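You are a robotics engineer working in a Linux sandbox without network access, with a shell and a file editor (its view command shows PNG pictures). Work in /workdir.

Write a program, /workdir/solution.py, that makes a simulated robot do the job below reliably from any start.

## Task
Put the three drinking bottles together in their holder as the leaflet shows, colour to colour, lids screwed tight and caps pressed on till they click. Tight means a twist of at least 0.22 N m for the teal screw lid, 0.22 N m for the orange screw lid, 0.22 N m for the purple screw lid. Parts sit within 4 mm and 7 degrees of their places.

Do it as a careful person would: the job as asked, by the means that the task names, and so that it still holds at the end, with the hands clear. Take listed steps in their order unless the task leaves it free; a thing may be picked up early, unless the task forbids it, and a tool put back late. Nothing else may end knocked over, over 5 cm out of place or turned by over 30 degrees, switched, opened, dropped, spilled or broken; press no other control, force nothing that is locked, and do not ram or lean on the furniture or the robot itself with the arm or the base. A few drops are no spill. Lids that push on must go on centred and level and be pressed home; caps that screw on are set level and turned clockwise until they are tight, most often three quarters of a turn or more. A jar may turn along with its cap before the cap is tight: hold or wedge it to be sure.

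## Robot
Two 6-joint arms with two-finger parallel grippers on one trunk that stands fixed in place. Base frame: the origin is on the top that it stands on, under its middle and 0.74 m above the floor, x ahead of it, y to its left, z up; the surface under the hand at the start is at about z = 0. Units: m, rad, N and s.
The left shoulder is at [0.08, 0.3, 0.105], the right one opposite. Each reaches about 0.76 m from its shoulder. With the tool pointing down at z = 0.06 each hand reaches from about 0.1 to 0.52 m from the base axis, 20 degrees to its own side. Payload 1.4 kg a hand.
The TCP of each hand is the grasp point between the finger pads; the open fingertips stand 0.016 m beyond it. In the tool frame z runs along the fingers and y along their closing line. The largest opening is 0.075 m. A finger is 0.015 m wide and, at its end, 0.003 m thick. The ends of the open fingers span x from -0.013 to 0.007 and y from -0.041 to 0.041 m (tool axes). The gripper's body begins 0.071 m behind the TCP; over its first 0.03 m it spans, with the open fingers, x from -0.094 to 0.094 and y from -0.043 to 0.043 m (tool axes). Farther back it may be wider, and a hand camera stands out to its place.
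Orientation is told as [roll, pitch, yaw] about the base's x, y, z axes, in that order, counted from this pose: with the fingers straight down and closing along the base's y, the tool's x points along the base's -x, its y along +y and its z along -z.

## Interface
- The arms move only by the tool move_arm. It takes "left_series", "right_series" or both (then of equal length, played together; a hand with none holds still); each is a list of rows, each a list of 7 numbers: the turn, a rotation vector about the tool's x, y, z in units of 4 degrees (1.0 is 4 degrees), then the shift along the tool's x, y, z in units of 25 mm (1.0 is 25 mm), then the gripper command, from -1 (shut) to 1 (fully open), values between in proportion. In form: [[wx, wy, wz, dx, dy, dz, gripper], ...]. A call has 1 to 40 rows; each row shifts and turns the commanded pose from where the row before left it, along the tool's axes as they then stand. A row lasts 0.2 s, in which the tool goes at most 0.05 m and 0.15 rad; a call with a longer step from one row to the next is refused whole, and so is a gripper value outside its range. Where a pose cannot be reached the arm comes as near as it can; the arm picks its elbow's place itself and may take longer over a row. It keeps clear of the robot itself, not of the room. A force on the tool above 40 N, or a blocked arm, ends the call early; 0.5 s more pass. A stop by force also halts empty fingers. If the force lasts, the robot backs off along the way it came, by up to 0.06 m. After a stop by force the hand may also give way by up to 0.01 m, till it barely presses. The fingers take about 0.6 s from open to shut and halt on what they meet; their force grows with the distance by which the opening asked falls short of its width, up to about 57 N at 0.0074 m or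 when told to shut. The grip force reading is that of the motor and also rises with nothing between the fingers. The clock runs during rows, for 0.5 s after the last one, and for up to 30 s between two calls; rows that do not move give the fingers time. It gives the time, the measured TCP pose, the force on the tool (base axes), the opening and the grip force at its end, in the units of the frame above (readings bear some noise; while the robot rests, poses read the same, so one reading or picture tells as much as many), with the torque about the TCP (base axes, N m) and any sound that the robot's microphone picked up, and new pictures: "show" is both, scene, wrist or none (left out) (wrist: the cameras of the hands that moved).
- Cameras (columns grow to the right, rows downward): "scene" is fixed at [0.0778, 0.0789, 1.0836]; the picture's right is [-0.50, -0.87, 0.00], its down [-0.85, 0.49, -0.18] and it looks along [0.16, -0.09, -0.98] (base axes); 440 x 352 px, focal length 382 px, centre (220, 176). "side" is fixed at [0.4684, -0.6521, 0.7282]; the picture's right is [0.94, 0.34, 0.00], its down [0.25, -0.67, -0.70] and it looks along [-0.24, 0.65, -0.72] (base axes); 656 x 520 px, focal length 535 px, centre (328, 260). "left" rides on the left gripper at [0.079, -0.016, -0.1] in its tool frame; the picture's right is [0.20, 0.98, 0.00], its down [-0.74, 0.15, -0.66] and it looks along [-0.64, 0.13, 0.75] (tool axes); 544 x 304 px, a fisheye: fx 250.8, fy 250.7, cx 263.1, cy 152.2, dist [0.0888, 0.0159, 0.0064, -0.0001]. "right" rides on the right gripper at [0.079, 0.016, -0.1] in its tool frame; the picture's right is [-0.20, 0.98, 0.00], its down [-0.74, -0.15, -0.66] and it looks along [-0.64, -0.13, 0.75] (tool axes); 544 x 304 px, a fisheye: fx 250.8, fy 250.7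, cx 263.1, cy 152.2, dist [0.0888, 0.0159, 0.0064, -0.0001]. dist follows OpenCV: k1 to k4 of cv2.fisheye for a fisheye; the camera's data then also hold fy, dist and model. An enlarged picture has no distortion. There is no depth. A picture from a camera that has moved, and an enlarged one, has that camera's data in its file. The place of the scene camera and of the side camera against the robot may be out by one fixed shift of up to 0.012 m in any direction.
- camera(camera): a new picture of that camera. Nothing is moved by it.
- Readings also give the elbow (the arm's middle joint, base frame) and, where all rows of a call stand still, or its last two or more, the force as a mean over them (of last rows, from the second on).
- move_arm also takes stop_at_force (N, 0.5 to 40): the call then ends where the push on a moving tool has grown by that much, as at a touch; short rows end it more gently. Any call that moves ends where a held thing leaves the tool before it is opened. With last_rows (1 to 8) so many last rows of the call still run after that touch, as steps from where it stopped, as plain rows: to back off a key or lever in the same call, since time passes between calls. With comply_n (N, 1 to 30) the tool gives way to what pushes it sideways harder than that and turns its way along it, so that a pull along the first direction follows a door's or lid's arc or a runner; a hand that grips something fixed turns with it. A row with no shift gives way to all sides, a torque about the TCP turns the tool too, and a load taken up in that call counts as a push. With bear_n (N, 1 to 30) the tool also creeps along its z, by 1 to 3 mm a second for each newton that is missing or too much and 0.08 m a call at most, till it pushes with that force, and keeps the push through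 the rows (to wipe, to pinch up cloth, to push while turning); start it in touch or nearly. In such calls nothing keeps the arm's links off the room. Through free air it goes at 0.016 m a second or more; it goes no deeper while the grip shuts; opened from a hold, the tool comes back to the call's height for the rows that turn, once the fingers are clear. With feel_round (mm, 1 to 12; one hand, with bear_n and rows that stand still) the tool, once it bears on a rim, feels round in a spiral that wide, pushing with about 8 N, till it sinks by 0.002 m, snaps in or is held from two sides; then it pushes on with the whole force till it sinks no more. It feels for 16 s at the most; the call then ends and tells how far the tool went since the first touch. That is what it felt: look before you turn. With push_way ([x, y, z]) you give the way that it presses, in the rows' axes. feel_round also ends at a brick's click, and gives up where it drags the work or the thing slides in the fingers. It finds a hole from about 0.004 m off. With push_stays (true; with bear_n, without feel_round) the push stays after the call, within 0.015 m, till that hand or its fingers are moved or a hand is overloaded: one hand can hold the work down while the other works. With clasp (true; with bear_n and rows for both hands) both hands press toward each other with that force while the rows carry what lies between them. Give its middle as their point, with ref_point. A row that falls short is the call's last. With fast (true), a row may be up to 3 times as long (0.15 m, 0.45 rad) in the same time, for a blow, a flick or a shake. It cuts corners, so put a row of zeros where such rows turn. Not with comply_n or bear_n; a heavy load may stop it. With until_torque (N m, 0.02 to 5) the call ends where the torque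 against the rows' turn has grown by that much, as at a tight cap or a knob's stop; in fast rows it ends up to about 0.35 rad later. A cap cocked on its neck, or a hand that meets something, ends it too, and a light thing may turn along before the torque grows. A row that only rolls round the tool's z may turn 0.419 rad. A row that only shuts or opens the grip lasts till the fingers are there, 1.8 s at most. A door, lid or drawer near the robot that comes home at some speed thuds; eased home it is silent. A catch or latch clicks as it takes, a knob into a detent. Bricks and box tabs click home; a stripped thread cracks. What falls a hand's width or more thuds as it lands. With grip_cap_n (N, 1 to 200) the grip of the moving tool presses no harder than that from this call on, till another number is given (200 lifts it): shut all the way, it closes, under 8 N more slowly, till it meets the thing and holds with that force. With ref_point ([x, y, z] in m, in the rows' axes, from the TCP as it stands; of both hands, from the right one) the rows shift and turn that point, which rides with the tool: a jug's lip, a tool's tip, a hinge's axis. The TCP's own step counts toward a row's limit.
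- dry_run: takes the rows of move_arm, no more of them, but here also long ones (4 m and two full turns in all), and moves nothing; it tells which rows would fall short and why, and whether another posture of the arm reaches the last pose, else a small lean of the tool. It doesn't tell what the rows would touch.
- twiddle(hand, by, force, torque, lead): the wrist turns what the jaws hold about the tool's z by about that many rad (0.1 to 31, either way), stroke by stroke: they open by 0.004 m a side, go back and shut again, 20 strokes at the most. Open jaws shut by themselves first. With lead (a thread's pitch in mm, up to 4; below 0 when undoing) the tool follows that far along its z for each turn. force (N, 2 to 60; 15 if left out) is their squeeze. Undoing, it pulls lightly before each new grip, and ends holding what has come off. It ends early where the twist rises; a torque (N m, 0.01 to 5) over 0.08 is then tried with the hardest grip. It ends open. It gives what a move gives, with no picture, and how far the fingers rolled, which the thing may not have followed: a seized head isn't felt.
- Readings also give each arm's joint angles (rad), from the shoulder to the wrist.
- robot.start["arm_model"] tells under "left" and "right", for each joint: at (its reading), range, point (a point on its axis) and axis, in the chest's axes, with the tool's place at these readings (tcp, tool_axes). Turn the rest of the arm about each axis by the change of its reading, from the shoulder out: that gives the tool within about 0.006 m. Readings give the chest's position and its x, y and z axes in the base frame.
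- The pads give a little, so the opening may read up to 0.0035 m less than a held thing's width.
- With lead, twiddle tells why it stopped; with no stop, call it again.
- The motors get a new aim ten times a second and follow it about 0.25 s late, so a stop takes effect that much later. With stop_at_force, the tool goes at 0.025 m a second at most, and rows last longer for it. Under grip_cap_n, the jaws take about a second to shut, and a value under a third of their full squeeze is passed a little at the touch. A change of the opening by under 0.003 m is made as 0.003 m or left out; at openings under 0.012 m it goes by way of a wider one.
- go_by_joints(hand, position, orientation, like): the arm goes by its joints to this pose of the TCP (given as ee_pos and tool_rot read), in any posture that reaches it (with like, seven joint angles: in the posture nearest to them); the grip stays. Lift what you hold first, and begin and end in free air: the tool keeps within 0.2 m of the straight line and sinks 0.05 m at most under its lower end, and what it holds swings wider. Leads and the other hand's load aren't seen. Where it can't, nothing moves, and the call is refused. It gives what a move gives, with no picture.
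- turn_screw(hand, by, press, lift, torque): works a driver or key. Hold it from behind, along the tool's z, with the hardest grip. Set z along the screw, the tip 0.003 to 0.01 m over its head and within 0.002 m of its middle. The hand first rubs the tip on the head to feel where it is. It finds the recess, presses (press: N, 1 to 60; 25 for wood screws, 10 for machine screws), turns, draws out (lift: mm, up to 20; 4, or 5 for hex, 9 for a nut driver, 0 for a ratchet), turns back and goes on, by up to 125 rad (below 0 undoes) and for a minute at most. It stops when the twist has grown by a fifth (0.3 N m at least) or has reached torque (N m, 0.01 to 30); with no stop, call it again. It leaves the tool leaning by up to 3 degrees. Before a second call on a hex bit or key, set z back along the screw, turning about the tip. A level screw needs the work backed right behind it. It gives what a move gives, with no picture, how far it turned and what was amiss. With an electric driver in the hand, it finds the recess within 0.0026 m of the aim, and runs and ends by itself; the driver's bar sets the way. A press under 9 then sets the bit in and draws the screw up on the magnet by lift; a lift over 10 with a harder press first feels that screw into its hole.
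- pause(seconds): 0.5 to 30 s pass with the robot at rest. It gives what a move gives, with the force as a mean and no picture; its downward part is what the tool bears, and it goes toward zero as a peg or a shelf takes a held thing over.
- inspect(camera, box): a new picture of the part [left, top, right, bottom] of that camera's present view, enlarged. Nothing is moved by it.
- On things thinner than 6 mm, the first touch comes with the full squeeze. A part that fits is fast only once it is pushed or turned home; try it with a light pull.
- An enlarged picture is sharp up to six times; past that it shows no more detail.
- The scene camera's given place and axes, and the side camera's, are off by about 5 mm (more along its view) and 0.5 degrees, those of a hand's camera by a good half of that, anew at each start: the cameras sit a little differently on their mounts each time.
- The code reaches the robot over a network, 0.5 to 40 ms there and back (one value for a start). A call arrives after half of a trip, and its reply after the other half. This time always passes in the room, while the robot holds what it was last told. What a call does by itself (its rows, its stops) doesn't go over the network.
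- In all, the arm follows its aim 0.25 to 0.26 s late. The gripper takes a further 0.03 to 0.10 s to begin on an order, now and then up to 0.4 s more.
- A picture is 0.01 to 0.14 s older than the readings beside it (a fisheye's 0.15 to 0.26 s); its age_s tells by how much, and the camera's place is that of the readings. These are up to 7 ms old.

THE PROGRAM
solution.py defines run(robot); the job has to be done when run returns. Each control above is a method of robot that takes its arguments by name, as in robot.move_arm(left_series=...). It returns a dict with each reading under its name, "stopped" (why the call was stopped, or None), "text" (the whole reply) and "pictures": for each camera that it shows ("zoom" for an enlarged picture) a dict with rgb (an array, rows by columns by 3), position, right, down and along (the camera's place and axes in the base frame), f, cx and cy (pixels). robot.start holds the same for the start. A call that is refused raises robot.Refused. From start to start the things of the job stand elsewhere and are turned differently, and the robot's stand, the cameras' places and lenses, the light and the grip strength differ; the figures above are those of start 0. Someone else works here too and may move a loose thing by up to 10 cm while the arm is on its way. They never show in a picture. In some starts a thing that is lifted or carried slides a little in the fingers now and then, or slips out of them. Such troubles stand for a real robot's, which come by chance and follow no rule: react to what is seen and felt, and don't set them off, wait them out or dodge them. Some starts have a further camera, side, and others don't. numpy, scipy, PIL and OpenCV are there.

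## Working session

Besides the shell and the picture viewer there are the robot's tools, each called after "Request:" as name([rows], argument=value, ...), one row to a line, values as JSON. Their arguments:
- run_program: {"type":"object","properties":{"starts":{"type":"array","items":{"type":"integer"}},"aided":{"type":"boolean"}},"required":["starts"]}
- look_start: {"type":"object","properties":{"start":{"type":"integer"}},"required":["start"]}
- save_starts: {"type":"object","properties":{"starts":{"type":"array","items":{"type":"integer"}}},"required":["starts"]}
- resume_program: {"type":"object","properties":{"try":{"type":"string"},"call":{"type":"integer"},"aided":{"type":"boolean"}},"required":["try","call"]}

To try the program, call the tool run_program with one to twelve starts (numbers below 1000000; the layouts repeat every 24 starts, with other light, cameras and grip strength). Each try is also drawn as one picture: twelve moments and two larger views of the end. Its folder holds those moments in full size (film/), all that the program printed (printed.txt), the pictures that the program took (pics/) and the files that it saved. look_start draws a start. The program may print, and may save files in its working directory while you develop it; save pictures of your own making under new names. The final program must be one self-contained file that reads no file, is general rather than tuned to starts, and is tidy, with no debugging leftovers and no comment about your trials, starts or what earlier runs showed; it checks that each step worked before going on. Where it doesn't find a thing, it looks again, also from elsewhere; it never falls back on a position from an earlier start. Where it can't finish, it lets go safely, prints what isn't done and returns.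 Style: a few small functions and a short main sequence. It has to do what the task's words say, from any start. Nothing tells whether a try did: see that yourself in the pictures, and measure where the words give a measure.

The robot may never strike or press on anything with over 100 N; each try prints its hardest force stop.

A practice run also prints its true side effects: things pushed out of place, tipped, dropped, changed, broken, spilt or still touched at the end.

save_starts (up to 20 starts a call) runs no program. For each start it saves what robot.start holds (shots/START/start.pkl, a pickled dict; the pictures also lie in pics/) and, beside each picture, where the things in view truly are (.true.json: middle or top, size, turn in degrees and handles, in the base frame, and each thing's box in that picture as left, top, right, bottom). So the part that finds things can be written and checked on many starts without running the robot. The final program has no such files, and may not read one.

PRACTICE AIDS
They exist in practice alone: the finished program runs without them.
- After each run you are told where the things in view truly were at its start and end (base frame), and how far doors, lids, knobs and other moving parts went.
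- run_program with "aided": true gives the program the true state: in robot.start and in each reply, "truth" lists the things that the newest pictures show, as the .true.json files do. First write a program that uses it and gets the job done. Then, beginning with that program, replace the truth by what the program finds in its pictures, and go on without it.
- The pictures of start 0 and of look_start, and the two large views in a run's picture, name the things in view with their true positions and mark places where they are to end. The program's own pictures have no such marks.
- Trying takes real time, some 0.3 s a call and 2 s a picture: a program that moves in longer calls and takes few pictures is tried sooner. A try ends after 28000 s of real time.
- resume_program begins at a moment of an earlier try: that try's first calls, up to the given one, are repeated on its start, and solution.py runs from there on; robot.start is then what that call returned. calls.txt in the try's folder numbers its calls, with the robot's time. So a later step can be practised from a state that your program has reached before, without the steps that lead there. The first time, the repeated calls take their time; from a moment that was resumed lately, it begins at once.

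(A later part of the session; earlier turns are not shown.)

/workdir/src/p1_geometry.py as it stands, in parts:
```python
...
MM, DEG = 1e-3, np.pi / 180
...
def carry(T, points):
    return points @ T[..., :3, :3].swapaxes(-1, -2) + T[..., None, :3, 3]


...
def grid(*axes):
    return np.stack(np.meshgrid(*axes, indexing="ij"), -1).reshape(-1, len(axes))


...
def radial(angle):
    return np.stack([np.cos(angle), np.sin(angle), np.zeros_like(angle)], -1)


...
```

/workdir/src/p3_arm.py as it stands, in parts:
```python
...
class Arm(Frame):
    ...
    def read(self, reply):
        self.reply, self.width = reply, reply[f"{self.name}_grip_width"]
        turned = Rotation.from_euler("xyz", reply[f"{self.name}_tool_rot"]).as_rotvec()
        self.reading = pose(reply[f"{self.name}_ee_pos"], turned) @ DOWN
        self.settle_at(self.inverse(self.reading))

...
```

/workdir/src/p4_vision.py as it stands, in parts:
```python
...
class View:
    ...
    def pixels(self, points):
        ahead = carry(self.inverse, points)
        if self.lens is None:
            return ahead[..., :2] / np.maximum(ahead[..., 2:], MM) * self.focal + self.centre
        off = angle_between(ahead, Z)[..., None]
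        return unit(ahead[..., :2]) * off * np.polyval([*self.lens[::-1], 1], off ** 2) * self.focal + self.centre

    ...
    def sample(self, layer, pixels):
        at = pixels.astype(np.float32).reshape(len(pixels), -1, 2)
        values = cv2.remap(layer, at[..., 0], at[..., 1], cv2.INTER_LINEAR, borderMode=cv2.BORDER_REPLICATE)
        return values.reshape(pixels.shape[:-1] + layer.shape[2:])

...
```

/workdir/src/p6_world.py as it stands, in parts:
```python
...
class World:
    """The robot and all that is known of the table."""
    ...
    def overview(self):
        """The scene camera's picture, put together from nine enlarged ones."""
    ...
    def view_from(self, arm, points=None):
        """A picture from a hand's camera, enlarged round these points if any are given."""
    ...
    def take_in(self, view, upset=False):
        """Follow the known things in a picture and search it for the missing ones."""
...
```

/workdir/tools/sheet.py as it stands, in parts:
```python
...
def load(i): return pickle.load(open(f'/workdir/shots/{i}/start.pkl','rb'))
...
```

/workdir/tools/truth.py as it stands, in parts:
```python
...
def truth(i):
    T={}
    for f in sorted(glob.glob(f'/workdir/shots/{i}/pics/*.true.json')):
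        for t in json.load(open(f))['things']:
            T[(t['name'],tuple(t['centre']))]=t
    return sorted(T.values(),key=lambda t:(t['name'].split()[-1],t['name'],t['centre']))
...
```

```bash
cd /workdir && cat src/p4_vision.py
```

```text
# ---------------------------------------------------------------------------------------------- seeing

PAINTS = {"teal": ((160, 0.25, 0.04), (200, 1, 9)), "orange": ((5, 0.5, 0.06), (31, 1, 9)),
          "purple": ((250, 0.22, 0.04), (300, 1, 9)), "wood": ((20, 0.18, 0.2), (45, 0.6, 9)),
          "white": ((0, 0, 0.45), (360, 0.25, 9)), "dark": ((0, 0, 0), (360, 0.6, 0.6))}


def contrast(a, b):
    """Product of two colour differences, in which hue counts more than brightness."""
    grey_a, grey_b = a.mean(-1), b.mean(-1)
    return 3 * (a * b).sum(-1) - 8 * grey_a * grey_b


class View:
    """A picture, the camera frame that took it, and the arms as they stood."""

    def __init__(self, world, picture, camera, offset):
        self.world, self.camera, self.offset = world, camera, offset
        self.rgb, self.lens = picture["rgb"], picture.get("dist")
        self.focal = np.array([picture["f"], picture.get("fy", picture["f"])])
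        self.centre = np.array([picture["cx"], picture["cy"]]) - 0.5
        self.size = np.array(self.rgb.shape[1::-1])
        self.image = cv2.GaussianBlur(self.rgb.astype(np.float32), (0, 0), 0.7)
        self.refresh()

    def refresh(self):
        self.pose = self.camera.pose() @ self.offset
        self.eye, self.inverse = self.pose[:3, 3], inv(self.pose)
        balls = np.vstack([np.c_[arm.balls(arm.q, arm.width)] for arm in self.world.arms] + [POSTS])
        self.balls = balls[norm(balls[:, :3] - self.eye, axis=1) > 0.055]
        self.doubt = self.camera.jacobian() @ self.world.belief.P @ self.camera.jacobian().T

    def own_covariance(self, T):
        """The camera's share in the doubt about where a thing at pose T will show."""
        return adjoint(inv(T)) @ self.doubt @ adjoint(inv(T)).T

    def pixels(self, points):
        ahead = carry(self.inverse, points)
        if self.lens is None:
            return ahead[..., :2] / np.maximum(ahead[..., 2:], MM) * self.focal + self.centre
        off = angle_between(ahead, Z)[..., None]
        return unit(ahead[..., :2]) * off * np.polyval([*self.lens[::-1], 1], off ** 2) * self.focal + self.centre

    def pixel_size(self, point):
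        return norm(point - self.eye) / self.focal[0]

    def shows(self, points, but=None):
        """Which points lie in the picture with nothing known in front of them."""
        pixels = self.pixels(points)
        seen = np.all((pixels > 3) & (pixels < self.size - 4), axis=1)
        seen[seen] = in_sight(self.world, self.eye, points[seen], self.balls, but)
        return seen

    def outline(self, thing, T, spacing):
        """The thing's edges at pose T: their points, pixels, normals and groups, and which of them show."""
        points, directions, groups = thing.shape.edges(carry(inv(T), self.eye[None])[0], spacing)
        pixels = self.pixels(carry(T, points))
        along = unit(self.pixels(carry(T, points + directions * 1e-4)) - pixels)
        return points, pixels, along[:, ::-1] * [1, -1], groups, self.shows(carry(T, points), thing)

    def marks(self, thing, T):
        """For each of the thing's paints, the pixels at which it should show."""
        eye = carry(inv(T), self.eye[None])[0]
        for paint, marks in thing.shape.marks.items():
            marks = carry(T, marks[~thing.shape.hides(marks, eye)])
            marks = marks[self.shows(marks, thing)]
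            if len(marks) > 3:
                yield paint or thing.paint, self.pixels(marks)

    def sample(self, layer, pixels):
        at = pixels.astype(np.float32).reshape(len(pixels), -1, 2)
        values = cv2.remap(layer, at[..., 0], at[..., 1], cv2.INTER_LINEAR, borderMode=cv2.BORDER_REPLICATE)
        return values.reshape(pixels.shape[:-1] + layer.shape[2:])

    def paints(self):
        _, saturation, value = cv2.split(cv2.cvtColor(self.image[::4, ::4].copy(), cv2.COLOR_RGB2HSV))
        pale = saturation <= max(0.4, np.percentile(saturation, 20))
        white = np.median(self.image[::4, ::4][pale & (value >= np.percentile(value[pale], 75))], 0)
        hsv = cv2.cvtColor(self.image / (white + 1), cv2.COLOR_RGB2HSV)
        return {name: cv2.inRange(hsv, *limits) for name, limits in PAINTS.items()}

    def grain(self):
        """Edge strength, and its direction as cosine and sine of the doubled angle."""
        dx, dy = (cv2.Sobel(self.image, -1, *order) / (4 * self.image.mean(-1, keepdims=True) + 100)
                  for order in ((1, 0), (0, 1)))
        xx, xy, yy = contrast(dx, dx), contrast(dx, dy), contrast(dy, dy)
        return np.array([xx + yy, xx - yy, 2 * xy]) / (xx + yy + 0.012)

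    def nearest_edges(self, pixels, normals, sigma):
        """For each pixel, how far along its normal the likeliest edge lies, and how clear that is."""
        offsets = np.arange(-int(2 * sigma) - 2, int(2 * sigma) + 2.1, 0.5)
        line = pixels[:, None] + normals[:, None] * offsets[:, None]
        colours = sum(self.sample(self.image, line + k * normals[:, None, ::-1] * [1, -1]) for k in (-1, 0, 1)) / 3
        change, offsets = colours[:, 4:] - colours[:, :-4], offsets[2:-2]
        slope = np.sqrt(np.maximum(contrast(change, change), 1e-6))
        relative = slope / ((colours[:, 4:] + colours[:, :-4]).mean(-1) / 2 + 25)
        clear = relative ** 2 / (relative ** 2 + 0.07 ** 2) * np.sqrt(slope / slope.max(1, keepdims=True))
        before, here, after = slope[:, :-2], slope[:, 1:-1], slope[:, 2:]
        clear, offsets = clear[:, 1:-1] * (here >= before) * (here > after), offsets[1:-1]
        best = np.arange(len(pixels)), (clear * np.exp(-0.5 * (offsets / sigma) ** 2)).argmax(1)
        vertex = 0.25 * (before - after)[best] / np.minimum((before + after - 2 * here)[best], -1e-6)
        return offsets[best[1]] + np.clip(vertex, -0.5, 0.5), clear[best]


def in_sight(world, eye, points, balls, but=None):
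    """Which points neither the arms nor a known thing hide from the eye."""
    things = [thing for thing in world.things if thing.found and thing is not but]
    bounds = np.vstack([*((*thing.middle(), thing.shape.reach) for thing in things), balls + [0, 0, 0, 1.5 * MM]])
    along = unit(points - eye) @ (bounds[:, :3] - eye).T
    passes = ((bounds[:, :3] - eye) ** 2).sum(1) - along ** 2 < bounds[:, 3] ** 2
    seen = ~(passes & (along > 0) & (along < norm(points - eye, axis=1)[:, None]))[:, len(things):].any(1)
    for thing, near in zip(things, passes.T):
        near = near & seen
        if near.any():
            T = inv(thing.pose())
            seen[near] = ~thing.shape.hides(carry(T, points[near]), carry(T, eye[None])[0])
    return seen


class Fit:
    """A thing's outline fitted to a picture, starting near a pose whose covariance is given."""

    def __init__(self, view, thing, start, covariance, step):
        self.thing, self.start, self.step, self.quality = thing, start, step, 0
        size = view.pixel_size(carry(start, thing.shape.middle[None])[0])
        finest = max(1, 0.3 * MM / size)
        prior = inv(covariance + np.diag(spread(0.2, 0.2) ** 2))
        for sigma in finest * np.array([4, 3, 2.2, 1.6, 1.2, 1, 1]):
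            self.pose = stepped(start, self.step)
            spacing = max(3 * size, thing.shape.reach / 60, MM)
            points, pixels, normals, groups, seen = view.outline(thing, self.pose, spacing)
            self.share = seen.mean()
            if seen.sum() < 20:
                return
            points, pixels, normals, groups = points[seen], pixels[seen], normals[seen], groups[seen]
            moved = view.pixels(carry(self.pose, points + 1e-5 * np.eye(3)[:, None])) - pixels
            J = (moved * normals).sum(-1).T * 1e5
            J = np.c_[J, np.cross(points, J)]
            gaps, clear = view.nearest_edges(pixels, normals, sigma)
            gaps, members = gaps + J @ self.step, groups[:, None] == np.unique(groups)
            for k in range(4):
                weights = clear / (1 + ((gaps - J @ self.step) / (sigma * (0.7 if k else 2))) ** 2) ** 2
                weights /= (0.7 * sigma) ** 2
                shared = (J * weights[:, None]).T @ members
                bias = shared / (weights @ members + (0.3 * finest) ** -2)
                self.information = (J * weights[:, None]).T @ J - bias @ shared.T
                self.pull = J.T @ (weights * gaps) - bias @ ((weights * gaps) @ members)
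                self.step = solve(self.information + prior, self.pull)
        self.pose, self.surprise = stepped(start, self.step), np.sqrt(self.step @ prior @ self.step)
        self.edges = np.mean(clear * np.exp(-0.5 * ((gaps - J @ self.step) / finest) ** 2))
        self.painted = min((view.sample(view.paints[paint], marks).mean() / 255
                            for paint, marks in view.marks(thing, self.pose)), default=0.6)
        self.quality = self.edges * min(1, 0.3 + self.painted)


def slide_over(view, thing, start, covariance, layers):
    """Slide the thing's outline over the picture; the best score and the step that gives it."""
    middle = thing.shape.middle
    size = view.pixel_size(carry(start, middle[None])[0])
    _, pixels, normals, _, seen = view.outline(thing, start, max(3 * size, thing.shape.reach / 14))
    if seen.sum() < 10:
        return 0, np.zeros(6)
    centre, *nudged = view.pixels(carry(stepped(start, np.vstack([np.zeros(6), 1e-5 * np.eye(6)])), middle[None]))
    H = (np.vstack(nudged) - centre).T * 1e5
    scatter = H @ covariance @ H.T + 4 * np.eye(2)
    stride = max(1, int(0.8 * MM / size))
    span = np.minimum(3 * np.sqrt(np.diag(scatter)) / stride, 90).astype(int)
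    x, y = normals[seen].T / np.sqrt(seen.sum() + 0.3 * (~seen).sum())
    probes = [("cosine", pixels[seen], x * x - y * y), ("sine", pixels[seen], 2 * x * y)]
    probes += [(paint, marks, np.full(len(marks), 0.3 / len(marks) / len(thing.shape.marks)))
               for paint, marks in view.marks(thing, start)]
    score, window = np.zeros(2 * span[::-1] + 1, np.float32), (2 * span + 1).tolist()
    for name, places, weights in probes:
        layer = layers(name, stride)
        for place, weight in zip(((places + 0.5) / stride - 0.5).tolist(), weights.tolist()):
            cv2.scaleAdd(cv2.getRectSubPix(layer, window, place), weight, score, score)
    shifts = grid(*(np.arange(-n, n + 1) * stride for n in span))
    score = score.T.ravel() - 0.004 * (shifts @ inv(scatter) * shifts).sum(1)
    return score.max(), covariance @ H.T @ solve(scatter, shifts[score.argmax()])


def best_fits(view, thing, starts, count, unexplained=1):
    """Fits of the thing from those starts (poses with their covariances) that match the picture best."""
    @functools.cache
    def layers(name, stride):
        grain = {"cosine": view.grain[1], "sine": view.grain[2]}
        layer = grain[name] * stride ** 0.5 if name in grain else view.paints[name] / np.float32(255)
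        layer = cv2.resize(layer * unexplained, None, fx=1 / stride, fy=1 / stride, interpolation=cv2.INTER_AREA)
        return cv2.GaussianBlur(layer, (0, 0), 1.2)

    slid = sorted(((*slide_over(view, thing, *start, layers), start) for start in starts), key=lambda s: -s[0])
    return [Fit(view, thing, *start, step) for score, step, start in slid[:count] if score > 0.2]


def learn(view, thing, fit):
    soften = inv(np.eye(6) + fit.information @ np.diag(spread(0.15, 0.25) ** 2))
    pull = fit.pull + fit.information @ (step_between(thing.pose(), fit.pose) - fit.step)
    view.world.belief.update(thing.jacobian_against(view.camera), soften @ fit.information, soften @ pull)
    thing.fit = fit
    view.refresh()


def track(view, thing, least=0.35):
    """Fit a known thing and let the belief learn from it. False if it is not there, None if out of sight."""
    start = thing.pose()
    seen = view.outline(thing, start, thing.shape.reach / 10)[-1]
    if seen.mean() < 0.15 or view.pixel_size(thing.middle()) > min(thing.shape.radius / 4, 2.5 * MM):
        return None
    H = thing.jacobian_against(view.camera)
    covariance = H @ view.world.belief.P @ H.T
    leans = [covariance[k] / np.sqrt(covariance[k, k]) for k in (3, 4) if covariance[k, k] > (3 * DEG) ** 2]
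    steps = [np.zeros(6)] + [lean * size for lean in leans for size in (-2, -1, 1, 2)]
    fits = best_fits(view, thing, [(stepped(start, step), covariance) for step in steps], 2)
    thing.fit = fit = max(fits, key=lambda f: f.quality, default=None)
    if not fit or fit.quality < least or fit.surprise > 6:
        return False if seen.mean() > 0.4 else None
    learn(view, thing, fit)
    return True


def resting_poses(thing, spot, upset):
    """Poses in which the thing may rest round a spot; upset ones lie on their side or stand on their head."""
    shape = thing.shape
    if thing.kind == "holder":
        turn, aside = grid(np.arange(-28, 29, 4) * DEG, (-0.07, 0, 0.07)).T
        return pose([*spot, 0]) @ spin(Z, turn) @ slide(Y, aside)
    if thing.kind == "leaflet":
        offsets = grid((-0.06, 0, 0.06), np.arange(-0.14, 0.15, 0.07), [0.133])
        return pose([*spot, 0] + offsets) @ spin(Y, -59.5 * DEG)
    leans = [(0, 0)]
    if thing.kind in ("lid", "cap"):
        leans += [(turn, 18 * DEG) for turn in around(6)]
    if thing.kind in ("bottle", "basket") or upset and thing.kind != "cup":
        leans += [(turn, np.pi / 2) for turn in around(48 if thing.kind == "straw" else 20)]
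    if upset and thing.kind not in ("straw", "cup"):
        leans += [(0, np.pi)]
    turn, lean = np.array(leans).T
    middle = pose([*spot, 0]) @ slide(Z, resting_height(shape, np.cos(lean)))
    return middle @ spin(Z, turn) @ spin(Y, lean) @ pose(-shape.middle)


def resting_height(shape, upright):
    """Height of the middle of a round part at rest, half a board over the table; upright is its axis' z."""
    lowest = np.multiply.outer(np.sqrt(1 - np.minimum(upright ** 2, 1)), shape.corners[:, 0]) \
        - np.multiply.outer(upright, shape.corners[:, 1] - shape.height / 2)
    return 4 * MM + lowest.max(-1)


def unexplained_part(view):
    """A mask of the pixels that neither the arms nor a known thing cover."""
    mask = np.ones(view.size[::-1], np.uint8)
    for thing in view.world.things:
        if thing.found and thing.paint != "dark" and isinstance(thing.shape, Turned):
            pixels = view.pixels(carry(thing.pose(), thing.shape.hull()[:, :3]))
            hull = cv2.convexHull(np.clip(pixels, -3000, 3000).astype(np.int32))
            cv2.polylines(cv2.fillConvexPoly(mask, hull, 0), [hull], True, 0, 3 + int(8 * MM / view.pixel_size(thing.middle())))
    for *centre, radius in view.balls[carry(view.inverse, view.balls[:, :3])[:, 2] > 0.05]:
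        size = (radius + 0.012 * norm(centre - view.eye)) / view.pixel_size(centre)
        cv2.circle(mask, np.clip(view.pixels(np.array([centre]))[0], -3000, 3000).astype(int), int(size), 0, -1)
    return mask.astype(np.float32)


def likely_spots(view, thing, unexplained, count):
    """Places on the table where unexplained edges and the thing's colour come together."""
    low, high = view.world.table
    xs, ys = (np.arange(a, b, 5 * MM) for a, b in zip(low, high))
    paint = cv2.dilate(view.paints[thing.paint], np.ones((5, 5), np.uint8)) / np.float32(255)
    busy = cv2.GaussianBlur(paint * (view.grain[0] + 0.3 * bool(thing.colour)) * unexplained, (0, 0), 2)
    heights = {"straw": (0.06, 0.08, 0.1, 0.12, 0.14), "bottle": (0.03, 0.06), "basket": (0.03, 0.06),
               "leaflet": (0.133,)}.get(thing.kind, (0.03,))
    cells = grid(xs, ys, heights)
    heat = view.sample(busy, view.pixels(cells).reshape(len(xs), -1, 2)).ravel()
    heat[heat > 0.05] *= view.shows(cells[heat > 0.05])
    heat, cells = heat.reshape(-1, len(heights)).mean(1), grid(xs, ys)
    width = min(thing.shape.reach, 1.5 * thing.shape.radius) / 0.01
    heat = cv2.GaussianBlur(heat.reshape(len(xs), -1), (0, 0), width, borderType=cv2.BORDER_CONSTANT)
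    peaks = np.flatnonzero((heat == cv2.dilate(heat, np.ones((7, 7), np.uint8))) & (heat > 0.03))
    return cells[peaks[np.argsort(-heat.ravel()[peaks])][:count]]


def resting_covariance(thing, T):
    """How far a thing at rest may be from one of its resting poses, in its own axes."""
    wander = min(7 + thing.shape.reach * 100, 20)
    sigma = {"holder": spread([wander, wander, 0.3], [0.2, 0.2, 3]),
             "leaflet": spread([wander, wander, 10], [1, 2, 3])}.get(thing.kind, spread([wander, wander, 4], 6))
    A = adjoint(inv(T) @ pose(carry(T, thing.shape.middle[None])[0]))
    return A * sigma ** 2 @ A.T


def search(view, things, upset=False):
    """Look for missing things in a picture; where several would fit one place, the best fit takes it."""
    unexplained, fits = unexplained_part(view), []
    for thing in {thing.name: thing for thing in things if not thing.found}.values():
        for spot in likely_spots(view, thing, unexplained, 14 if thing.kind in ("basket", "straw", "cup") else 4):
            starts = [(T, resting_covariance(thing, T) + view.own_covariance(T))
                      for T in resting_poses(thing, spot, upset)]
            fits += best_fits(view, thing, starts, 3, unexplained)
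    view.fits = fits
    for fit in sorted((f for f in fits if f.quality > 0.35 and f.share > 0.35), key=lambda f: -f.quality * f.share ** 0.3):
        thing = next((t for t in things if t.name == fit.thing.name and not t.found), None)
        T = set_down(fit, view.eye)
        if thing and has_room(view, thing, T, unexplained):
            thing.reset(T, resting_covariance(thing, T))
            thing.found, thing.trust = bool(track(view, thing, least=0.5)), 1
            unexplained = unexplained_part(view)


def set_down(fit, eye):
    """The fitted pose, slid along the line of sight till the thing rests on the table or a board."""
    middle, start = (carry(T, fit.thing.shape.middle[None])[0] for T in (fit.pose, fit.start))
    rest = resting_height(fit.thing.shape, fit.pose[2, 2]) if isinstance(fit.thing.shape, Turned) else start[2]
    return pose((middle - eye) * (rest - middle[2]) / (middle - eye)[2]) @ fit.pose


def has_room(view, thing, T, unexplained):
    """Whether a thing at T keeps out of the known ones, and out of their part of the picture."""
    _, pixels, _, _, seen = view.outline(thing, T, thing.shape.reach / 10)
    middle = carry(T, thing.shape.middle[None])
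    apart = np.all(cdist(middle, POSTS[:, :3]) > POSTS[:, 3] + 0.7 * thing.shape.radius) and all(
        other.shape.bulk(carry(inv(other.pose()), middle)) > 0.4 * thing.shape.radius
        for other in view.world.things if other.found and {other.kind, thing.kind} != {"basket", "cup"})
    return apart and seen.mean() > 0.35 and view.sample(unexplained, pixels[seen]).mean() > 0.5
```

```bash
cd /workdir && cat dev/base.py dev/collect.py dev/t_find.py dev/dbg.py tools/truth.py tools/mont.py; ls shots start0/pics; ls runs/009_start7 runs/009_start7/pics | head -40
```

```text
import numpy as np, cv2, time, pickle, os
from scipy.spatial.transform import Rotation as Rot
np.set_printoptions(precision=4,suppress=True,linewidth=200)
DOWN=np.diag([-1.,1,-1])
def rv(v): return Rot.from_rotvec(v).as_matrix()
def vr(R): return Rot.from_matrix(R).as_rotvec()
def rpy2R(a): return Rot.from_euler('xyz',a).as_matrix()@DOWN
def R2rpy(R): return Rot.from_matrix(R@DOWN).as_euler('xyz')
class Rec:
    def __init__(s,robot):
        s.r=robot; s.start=robot.start; s.log=[('start',{},robot.start,0)]; s.Refused=robot.Refused; s.last=dict(robot.start)
    def __getattr__(s,n):
        def f(**k):
            t=time.time(); r=getattr(s.r,n)(**k); s.log.append((n,k,r,time.time()-t))
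            if 'clock' in r: s.last.update(r)
            return r
        return f
    def save(s): pickle.dump(s.log,open('log.pkl','wb'))
def meas(r,h): return np.array(r[h+'_ee_pos']),rpy2R(r[h+'_tool_rot'])
def rows(p0,R0,p1,R1,g,step=0.03,turn=0.12):
    w=vr(R0.T@R1); n=max(1,int(np.ceil(max(np.linalg.norm(p1-p0)/step,np.linalg.norm(w)/turn))))
    out=[];R=R0
    for i in range(n):
        out.append([*(w/n/np.radians(4)),*(R.T@(p1-p0)/n/0.025),g]); R=R@rv(w/n)
    return [[float(x) for x in r] for r in out]
class Arm:
    def __init__(s,robot,h):
        s.r=robot;s.h=h;s.p,s.R=meas(robot.start,h);s.g=1
    def go(s,p=None,R=None,g=None,still=0,step=0.03,quiet=False,**k):
        p=s.p if p is None else np.array(p,float);R=s.R if R is None else R
        if g is not None:s.g=g
        rr=rows(s.p,s.R,p,R,s.g,step)+[[0,0,0,0,0,0,s.g]]*still
        while rr:
            r=s.r.move_arm(**{s.h+'_series':rr[:40]},**k); rr=rr[40:]
        s.p,s.R=p,R
        mp,mR=meas(r,s.h)
        if not quiet: print(s.h,'t',r['clock'],'cmd',p,'err',(mp-p)*1000,np.degrees(vr(mR@R.T)).round(2),'F',r[s.h+'_wrist_force'],'w',r[s.h+'_grip_width'],r['stopped'],round(s.r.log[-1][3],2))
        return r
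def pitchyaw(pitch,yaw,roll=0):
    return rv([0,0,np.radians(yaw)])@rv([0,-np.radians(pitch),0])@DOWN@rv([0,0,np.radians(roll)])

class World: pass
def run(robot):
    import sys,pickle; sys.path.insert(0,'/workdir/dev')
    from base import Rec
    robot=Rec(robot)
    w=World(); w.belief=Belief(); w.arms=[Arm(w.belief,robot,n) for n in('left','right')]
    w.other=lambda a:w.arms[a is w.arms[0]]; w.things=[]; w.floor=0.17; w.walls=np.array([.6,.5]); w.random=np.random.default_rng(0)
    try:
        for a in w.arms:
            up=a.q-[0,.6,0,0,0,0]
            a.follow(np.vstack([a.sweep(a.q,up,.03),a.sweep(up,PARKED,.04)]))
        T={}
        for i in range(3):
            for j in range(3):
                r=robot.inspect(camera='scene',box=[j*440/3,i*352/3,(j+1)*440/3,(i+1)*352/3])
                for t in r['truth']: T[t['name']]=t
        h=np.array([t for n,t in T.items() if 'holder' in n][0]['centre']);h[2]=.03
        w.walls=h[:2]+[.28,.56]
        for a,dx,dy in((0,0,0),(0,.06,.28),(0,.2,.35),(1,-.12,.3),(1,0,0),(1,.08,-.28),(0,-.14,-.25)):
            a=w.arms[a];travel(w,w.other(a),PARKED)
            q,s=viewpoints(a,h+[dx,dy,0],(.26,.32,.38,.46,.54))
            if not len(q): print('no view',dx,dy);continue
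            d=norm(s[:,:3,3]-h-[dx,dy,0],axis=1)
            c=clearance(w,a,q,WIDE);cost=.15*norm(q-a.q,axis=1)+abs(s[:,2,2]+.76)*2+100*(c<.02)+4*abs(d-.34)+.2*abs(q[:,5])
            k=cost.argmin()
            if c[k]<.02: continue
            travel(w,a,q[k]);robot.camera(camera=a.name)
    finally: robot.save()
import sys,pickle,time,glob;sys.path[:0]=['/workdir/dev','/workdir/tools']
import numpy as np,cv2
np.set_printoptions(precision=3,suppress=True,linewidth=200)
exec(''.join(open(f).read() for f in sorted(glob.glob('/workdir/src/p[1-6]*.py'))))
from truth import truth
from dbg import *
class Replay:
    def __init__(s,L): s.L=L;s.start=L[0][2];s.i=0
    def nxt(s,**k): s.i+=1;return s.L[s.i][2]
    inspect=camera=nxt
for run in sys.argv[1:]:
    L=pickle.load(open(f'/workdir/runs/{run}/log.pkl','rb'));R=Replay(L);w=World(R);T=truth(int(run.split('start')[1])%24);n=0
    while R.i+1<len(L):
        name,k,r,_=L[R.i+1]
        if name=='move_arm':
            R.i+=1
            for a in w.arms:a.read(r)
            continue
        t0=time.time()
        v=w.overview() if name=='inspect' else w.view_from(w.arms[k['camera']=='right'])
        for t in w.things:t.fit=None
        w.take_in(v,upset=False);print(run,n,k.get('camera'),'%.1fs'%(time.time()-t0),report(w,T))
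        cv2.imwrite(f'/workdir/view/f_{run}_{n}.png',overlay(v,1 if name=='inspect' else 2));n+=1
import numpy as np,cv2
def short(t): return (t.colour[0] if t.colour else '')+{'bottle':'B','basket':'K','lid':'L','straw':'S','cap':'C','cup':'U','holder':'H','leaflet':'F'}[t.kind]
def nearest(t,T):
    c=[np.array(x['centre']) for x in T if x['name'].split()[-1]==t.kind and (not t.colour or x['name'].startswith(t.colour))]
    return min(((t.middle()-x)*1000 for x in c),key=np.linalg.norm) if c else None
def report(w,T):
    s=''
    for t in w.things:
        f=getattr(t,'fit',None)
        if not t.found: s+=f' {short(t)}:--';continue
        e=nearest(t,T)
        if f or e is not None and np.linalg.norm(e)>15: s+=f' {short(t)}:'+(f'{f.quality*100:.0f}' if f else '')+('' if e is None else f'/{np.linalg.norm(e):.0f}')
    return s
def overlay(v,sc=1,things=None):
    im=cv2.resize(v.rgb[:,:,::-1],None,fx=sc,fy=sc,interpolation=cv2.INTER_CUBIC)
    for t in things or v.world.things:
        if not t.found: continue
        P,u,n,g,seen=v.outline(t,t.pose(),max(.001,5/sc*v.pixel_size(t.middle())))
        for p in u[seen]: cv2.circle(im,tuple(((p+.5)*sc*16-8).astype(int)),13,(0,0,255) if t.colour!='orange' else (255,0,0),-1,cv2.LINE_AA,4)
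        if seen.any(): cv2.putText(im,short(t),tuple((u[seen].min(0)*sc).astype(int)),0,.45,(0,255,255),1)
    return im
import json,glob,os
def truth(i):
    T={}
    for f in sorted(glob.glob(f'/workdir/shots/{i}/pics/*.true.json')):
        for t in json.load(open(f))['things']:
            T[(t['name'],tuple(t['centre']))]=t
    return sorted(T.values(),key=lambda t:(t['name'].split()[-1],t['name'],t['centre']))
if __name__=='__main__':
    for i in range(24):
        if not os.path.exists(f'/workdir/shots/{i}/start.pkl'): continue
        print('==',i)
        s=''
        for t in truth(i):
            n=t['name'].split()
            if n[-1]=='straw' and t['tilt']==0 and abs(t['centre'][2]-0.083)<0.002:
                s+=f" straw({t['centre'][0]:.3f},{t['centre'][1]:.3f})"; continue
            s+=f" {n[0][0]}-{n[-1]}({t['centre'][0]:.3f},{t['centre'][1]:.3f},{t['centre'][2]:.3f}"+(f" T{t['tilt']} y{t['yaw']:.0f}" if t['tilt'] or n[-1] in('board','holder') else '')+')'
        print(s)
import sys,cv2,numpy as np,os
out,cols,sc=sys.argv[1],int(sys.argv[2]),float(sys.argv[3])
ims=[]
for f in sys.argv[4:]:
    im=cv2.imread(f)
    if sc!=1: im=cv2.resize(im,None,fx=sc,fy=sc,interpolation=cv2.INTER_CUBIC if sc>1 else cv2.INTER_AREA)
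    cv2.putText(im,os.path.basename(f)[:-4],(3,14),0,0.5,(0,255,255),1)
    ims.append(im)
H=max(i.shape[0] for i in ims);W=max(i.shape[1] for i in ims)
ims=[cv2.copyMakeBorder(i,0,H-i.shape[0],0,W-i.shape[1],cv2.BORDER_CONSTANT) for i in ims]
while len(ims)%cols: ims.append(np.zeros_like(ims[0]))
cv2.imwrite(out,np.vstack([np.hstack(ims[k:k+cols]) for k in range(0,len(ims),cols)]))
shots:
0
1
10
11
12
13
14
15
16
17
18
19
2
20
21
23
3
4
5
6
7
8
9

start0/pics:
000_left.json
000_left.png
000_right.json
000_right.png
000_scene.json
000_scene.png
000_side.json
000_side.png
runs/009_start7:
calls.txt
film
film.png
log.pkl
pics
printed.txt
solution.py

runs/009_start7/pics:
000_left.json
000_left.png
000_right.json
000_right.png
000_scene.json
000_scene.png
000_side.json
000_side.png
004_zoom.json
004_zoom.png
005_zoom.json
005_zoom.png
006_zoom.json
006_zoom.png
007_zoom.json
007_zoom.png
008_zoom.json
008_zoom.png
009_zoom.json
009_zoom.png
010_zoom.json
010_zoom.png
011_zoom.json
011_zoom.png
012_zoom.json
012_zoom.png
014_left.json
014_left.png
017_left.json
017_left.png
```

View /workdir/start0/pics/000_side.png

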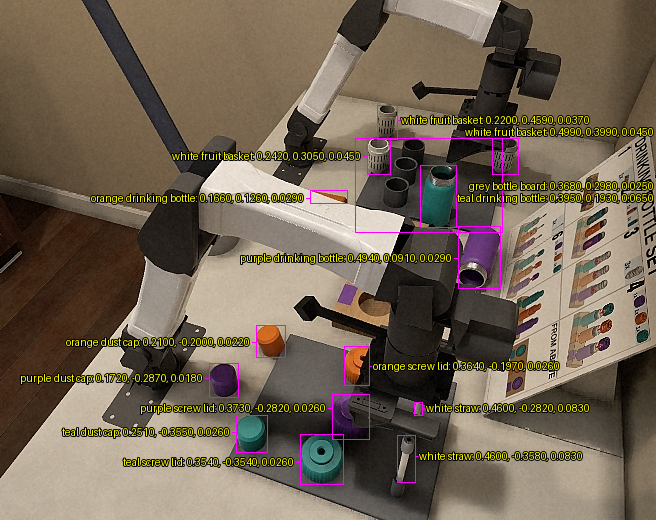

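```bash
cd /workdir && python - <<'E'
import sys;sys.path.insert(0,'tools')
from truth import truth
import os
for i in range(24):
    if not os.path.exists(f'shots/{i}/start.pkl'): continue
    s=f'{i}:'
    for t in truth(i):
        n=t['name'].split()
        if n[-1] in('board','leaflet'): continue
        c=t['centre']
        k={'bottle':'B','basket':'K','lid':'L','straw':'S','cap':'C','holder':'H'}.get(n[-1],n[-1])
        if k=='S' and t['tilt']==0:
            continue
        s+=f" {n[0][0] if k in 'BLC' else ''}{k}({c[0]*100:.0f},{c[1]*100:.0f}"+(f" T{t['tilt']}" if t['tilt'] else '')+(f" y{t['yaw']:.0f}" if k=='H' else '')+')'
    print(s)
E
```

```text
0: K(22,46) K(24,30) K(50,40) oB(17,13 T90) pB(49,9 T90) tB(40,19) oC(21,-20 T13) pC(17,-29) tC(25,-36) oL(36,-20) pL(37,-28) tL(35,-35)
1: K(19,40) K(28,34) K(28,61) oB(43,37) pB(49,56) tB(59,40 T90) oC(24,-14) pC(26,-6) tC(29,-26 T14) oL(40,-5) pL(37,-13) tL(37,-21)
2: K(25,24) K(28,51) K(31,35) oB(52,14 T90) pB(42,45) tB(38,35) oC(24,-21) pC(28,-15) tC(22,-34 T15) oL(52,-29 T12) pL(36,-16) tL(32,-27) S(46,-30 T2)
3: K(23,28) K(23,40) K(36,36) oB(39,20) pB(48,29) tB(59,44 T90) oC(26,-21) pC(29,-35) tC(15,-43) oL(38,-20) pL(38,-28) tL(40,-39)
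4: K(17,43) K(25,40) K(26,21 T86) oB(48,29) pB(40,50) tB(58,46 T90) oC(21,-18 T17) pC(29,-12) tC(24,-26) oL(37,-8) pL(52,-22 T12) tL(36,-28) S(46,-26 T2)
5: K(18,27) K(31,30) K(38,20) oB(48,19) pB(44,39) tB(43,30) oC(22,-41 T13) pC(30,-28) tC(29,-39) oL(37,-21) pL(38,-28) tL(38,-36)
6: K(19,18) K(26,27) K(35,12) oB(48,10) pB(38,30) tB(50,26) oC(16,-52) pC(24,-44) tC(17,-38) oL(25,-27 T14) pL(37,-38) tL(37,-46)
7: K(19,59) K(20,30 T86) K(26,63) oB(46,30 T90) pB(36,60) tB(37,46) oC(23,-8) pC(18,-2) tC(18,-21 T13) H(29,21 y-90) oL(34,2) pL(34,-8) tL(47,-13 T12)
8: K(16,14 T86) K(19,42) K(29,46) oB(38,21) pB(45,41) tB(47,30) oC(26,-32) pC(16,-23) tC(18,-31) oL(41,-21) pL(37,-28) tL(39,-38)
9: K(17,37) K(23,56) K(36,45) oB(43,32) pB(44,49) tB(50,41) oC(29,-14) pC(22,-29 T16) tC(28,-22) oL(40,-9) pL(37,-18) tL(34,-29) S(46,-26 T2)
10: K(17,52) K(26,45) K(34,35) oB(45,25 T90) pB(25,35) tB(59,40 T90) oC(28,-18) pC(28,-11) tC(14,-16) H(34,16 y-90) oL(38,-6) pL(38,-14) tL(31,-3)
11: K(22,51) K(24,39) K(36,35) oB(48,31) pB(59,34 T90) tB(37,49) oC(16,-21) pC(16,-11) tC(20,-28) oL(40,-28) pL(38,-16) tL(32,-25)
12: K(18,18) K(26,28) K(50,28) oB(48,12) pB(38,30) tB(43,20) oC(15,-44) pC(23,-36 T23) tC(29,-46) oL(33,-30) pL(36,-39) tL(48,-26 T12)
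13: K(23,27) K(23,44) K(23,36) oB(45,29) pB(58,40 T90) tB(42,40) oC(25,-28) pC(16,-11) tC(30,-12) oL(40,-11) pL(38,-19) tL(38,-27)
14: K(18,51) K(25,39) K(44,30) oB(50,51) pB(46,59 T91) tB(43,40) oC(15,-14) pC(27,-23) tC(13,-23) oL(37,-9) pL(34,-21) tL(38,-31 T14)
15: K(16,18) K(29,37) K(58,22 T86) oB(39,10) pB(45,30) tB(48,11) oC(29,-31) pC(23,-39 T24) tC(15,-32) oL(38,-30) pL(36,-38) tL(39,-45)
16: K(17,46) K(19,61) K(60,54 T86) oB(48,40) pB(40,69 T90) tB(38,50) oC(11,-14) pC(27,-9) tC(17,-4) oL(41,1) pL(39,-7) tL(40,-18)
17: K(25,28) K(25,21) K(31,12) oB(47,10) pB(46,29) tB(37,27) oC(21,-46 T13) pC(24,-39) tC(20,-32) oL(52,-45 T13) pL(37,-38) tL(34,-48)
18: K(23,31) K(27,53) K(34,24) oB(48,25) pB(40,55 T90) tB(40,38) oC(23,-39) pC(18,-17) tC(30,-24) oL(40,-15) pL(37,-23) tL(35,-32)
19: K(12,42) K(24,56) K(52,39 T86) oB(34,30) pB(40,60 T90) tB(38,40) oC(0,-18) pC(24,-12) tC(22,-18) oL(32,-11) pL(32,-18) tL(28,-31 T13)
20: K(21,50) K(24,37) K(24,30) oB(45,30) pB(48,50) tB(37,49) oC(23,-30 T16) pC(22,-15 T22) tC(16,-18) oL(40,-8) pL(37,-18) tL(37,-26)
21: K(26,26) K(27,37) K(37,11) oB(60,19 T90) pB(49,30) tB(44,20) oC(16,-47) pC(29,-42) tC(22,-43 T21) oL(37,-31) pL(37,-38) tL(37,-50 T15)
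23: K(17,34) K(26,21) K(31,30) oB(39,20) pB(38,33) tB(49,28) oC(22,-38 T22) pC(28,-22) tC(22,-28 T19) oL(40,-25) pL(52,-31 T14) tL(35,-38) S(46,-37 T2)
```

```bash
cd /workdir && export OMP_NUM_THREADS=1 OPENBLAS_NUM_THREADS=1 && (python dev/t_find.py 009_start7 > /tmp/a.txt & python dev/t_find.py 009_start16 > /tmp/b.txt; wait; cat /tmp/a.txt /tmp/b.txt); cat runs/009_start7/pics/005_zoom.json; python tools/mont.py view/m.png 2 0.8 view/f_009_start7_[1-4].png
```

```text
009_start7 0 scene 12.7s  H:82/20 F:63 tB:68/17 oB:81/18 pB:74/17 K:68/20 K:68/22 K:-- tL:65/22 oL:71/22 pL:71/25 S:75/22 S:71/21 S:70/24 tC:77/25 oC:75/25 pC:84/24 U:72 U:69 U:57
009_start7 1 left 2.5s  H:83/15 F:58 tB:88/12 oB:79/14 pB:84/13 K:/17 K:72/146 tL:/18 oL:/18 pL:/20 S:/18 S:/17 S:/20 tC:/20 oC:/20 pC:/19 U:60 U:65 U:68
009_start7 2 left 2.1s  F:43 tB:85/10 oB:93/11 pB:89/10 K:60/13 K:31/15 K:51/379 tL:/17 oL:/17 pL:/19 S:/17 S:/16 S:/19 tC:/20 oC:/19 pC:/18 U:65 U:69 U:63
009_start7 3 left 0.3s  F:64 tB:76/8 pB:84/8 K:64/11 K:61/10 K:/379 pL:/17 S:/17 tC:/17 oC:/17 pC:/16 U:69 U:62
009_start7 4 right 0.3s  H:79/11 tB:86/8 oB:70/9 K:34/10 K:/380 pL:/17 S:/17 tC:/17 oC:/17 pC:80/15 U:0 U:63
009_start7 5 right 0.4s  H:82/11 F:49 tB:74/8 oB:87/10 K:/380 tL:73/14 oL:66/12 pL:66/14 S:66/11 S:60/11 S:/16 tC:/16 oC:/16 U:61 U:71
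009_start7 6 right 0.3s  H:84/9 K:/380 tL:67/12 oL:68/10 pL:65/11 S:61/10 S:61/9 S:63/11
009_start7 7 left 0.3s  H:83/7 oB:76/6 K:/379 tL:65/10 oL:75/8 pL:78/9 tC:80/11 oC:83/10 pC:83/9
009_start16 0 scene 10.8s  H:87 F:65 tB:70/11 oB:77/10 pB:84/12 K:65/12 K:63/11 K:62/11 tL:74/8 oL:70/8 pL:71/8 S:72/9 S:70/8 S:68/8 tC:74/9 oC:76/9 pC:79/7 U:69 U:67 U:63
009_start16 1 left 0.4s  H:87 F:53 oB:80/8 K:41/8 K:37/9 oL:70/5 U:56 U:69 U:60
009_start16 2 left 2.1s  H:79 F:50 tB:82/7 oB:85/7 pB:77/8 K:57/414 K:43/8 U:56 U:65 U:41
009_start16 3 left 0.2s  tB:69/6 pB:71/6 K:/415 K:68/7 U:54 U:61
009_start16 4 right 0.3s  H:45 tB:74/5 oB:33/5 K:/415 K:22/6 K:32/6 oL:22/3 U:57 U:61 U:44
009_start16 5 right 1.6s  H:79 F:45 tB:82/5 oB:34/5 K:0/413 K:50/6 oL:65/10 pL:66/11 S:55/5 S:-- S:57/9 pC:22/5 U:54 U:60
009_start16 6 right 0.9s  H:80 F:34 K:/414 tL:63/6 oL:64/5 pL:64/5 S:48/6 S:62/6 S:58/7 pC:65/5
009_start16 7 left 0.3s  H:87 F:47 K:/413 tL:63/6 pL:72/5 tC:75/4 oC:74/6 pC:77/5
{"position": [-0.0945, 0.2109, 1.4222], "right": [-0.0423, -0.9991, 0.0], "down": [-0.955, 0.0404, -0.294], "along": [0.2937, -0.0124, -0.9558], "f": 1451.1, "cx": 220.0, "cy": 528.2, "age_s": 0.03}
```

View /workdir/view/m.png

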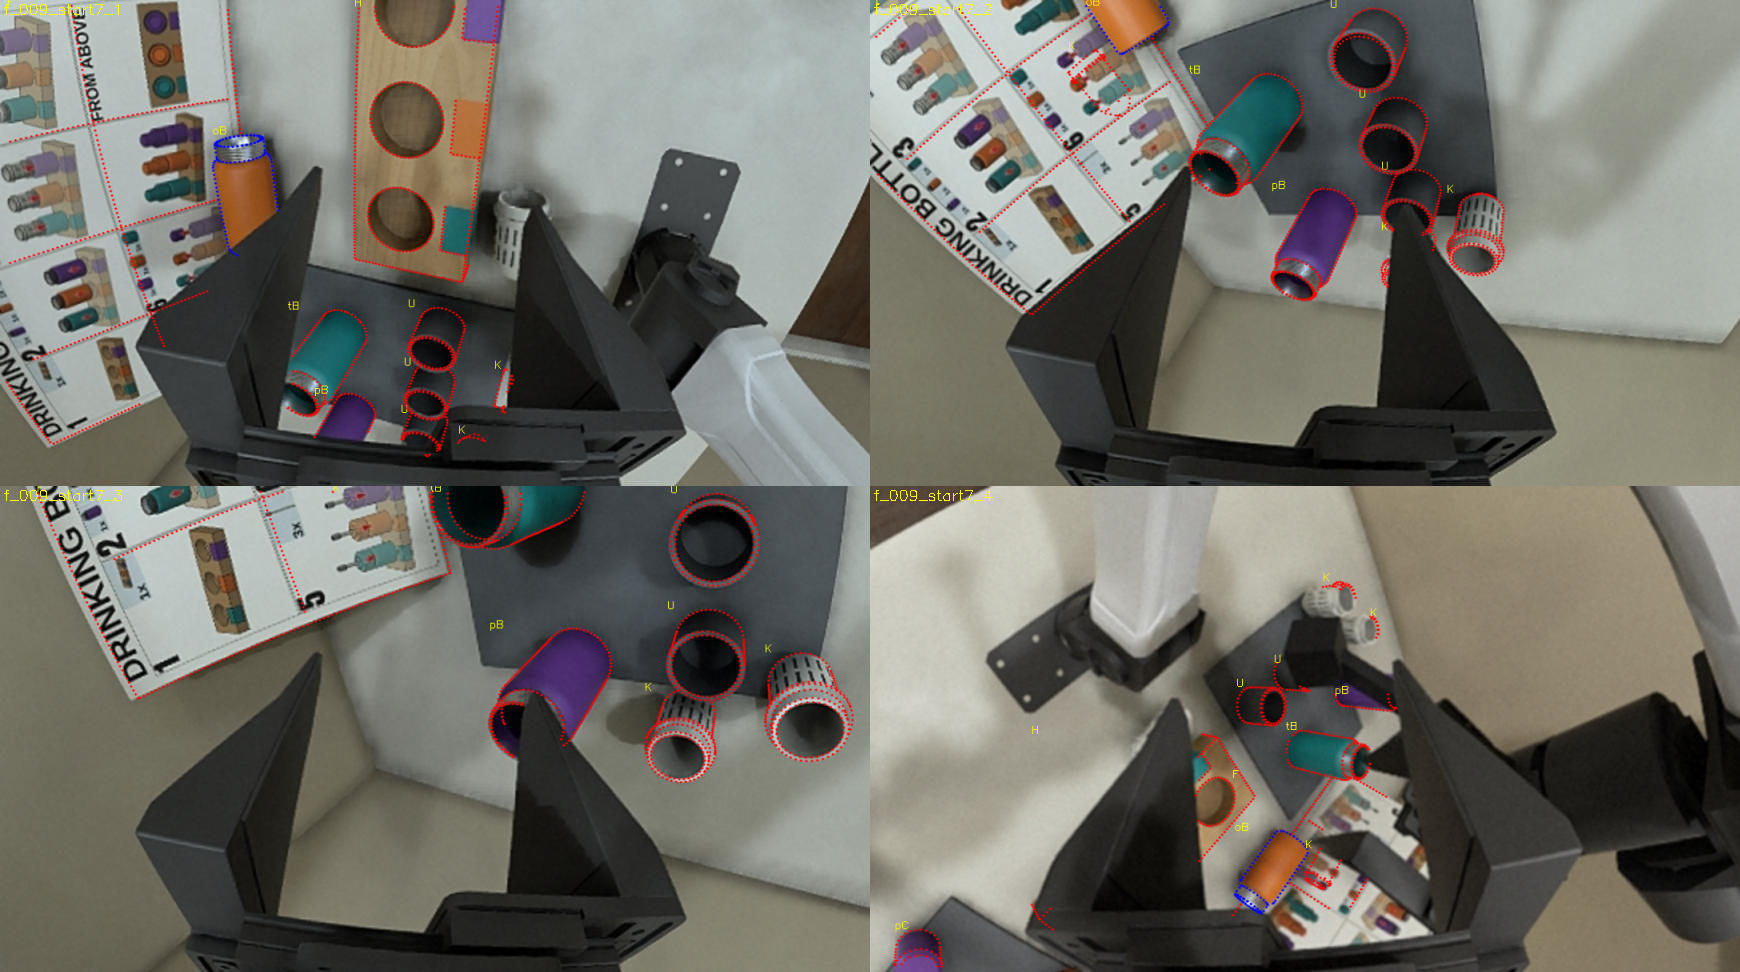

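```bash
cd /workdir && export OMP_NUM_THREADS=1 OPENBLAS_NUM_THREADS=1 && cat > dev/t_unwrap.py <<'E'
import sys,pickle,time,glob;sys.path[:0]=['/workdir/dev','/workdir/tools']
import numpy as np,cv2
np.set_printoptions(precision=3,suppress=True,linewidth=200)
exec(''.join(open(f).read() for f in sorted(glob.glob('/workdir/src/p[1-6]*.py'))))
from truth import truth
from dbg import *
class Replay:
    def __init__(s,L): s.L=L;s.start=L[0][2];s.i=0
    def nxt(s,**k): s.i+=1;return s.L[s.i][2]
    inspect=camera=nxt
out=[]
for run in sys.argv[1:]:
    L=pickle.load(open(f'/workdir/runs/{run}/log.pkl','rb'));R=Replay(L);w=World(R);T=truth(int(run.split('start')[1])%24);n=0
    while R.i+1<len(L) and n<4:
        name,k,r,_=L[R.i+1]
        if name=='move_arm':
            R.i+=1
            for a in w.arms:a.read(r)
            continue
        v=w.overview() if name=='inspect' else w.view_from(w.arms[k['camera']=='right'])
        for t in w.things:t.fit=None
        w.take_in(v,upset=False);n+=1
        for t in w.parts['basket']:
            if t.found and t.fit:
                P=t.fit.pose;e=carry(inv(P),v.eye[None])[0];f=np.arctan2(e[1],e[0])
                h,a=grid(np.linspace(74,0,149)*MM,np.linspace(-90,90,181)*DEG+f).T
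                p=carry(P,radial(a)*.0203+h[:,None]*Z)
                im=v.sample(v.rgb,v.pixels(p).reshape(149,181,2))[:,:,::-1].copy()
                cv2.putText(im,f'{run[-2:]}.{n-1} {t.fit.quality:.2f}',(2,145),0,.4,(0,0,255))
                out.append(im)
while len(out)%6: out.append(out[0]*0)
cv2.imwrite('/workdir/view/m.png',np.vstack([np.hstack(out[k:k+6]) for k in range(0,len(out),6)]))
E
python dev/t_unwrap.py 009_start7 009_start16 008_start10
```

```text
(no output)
```

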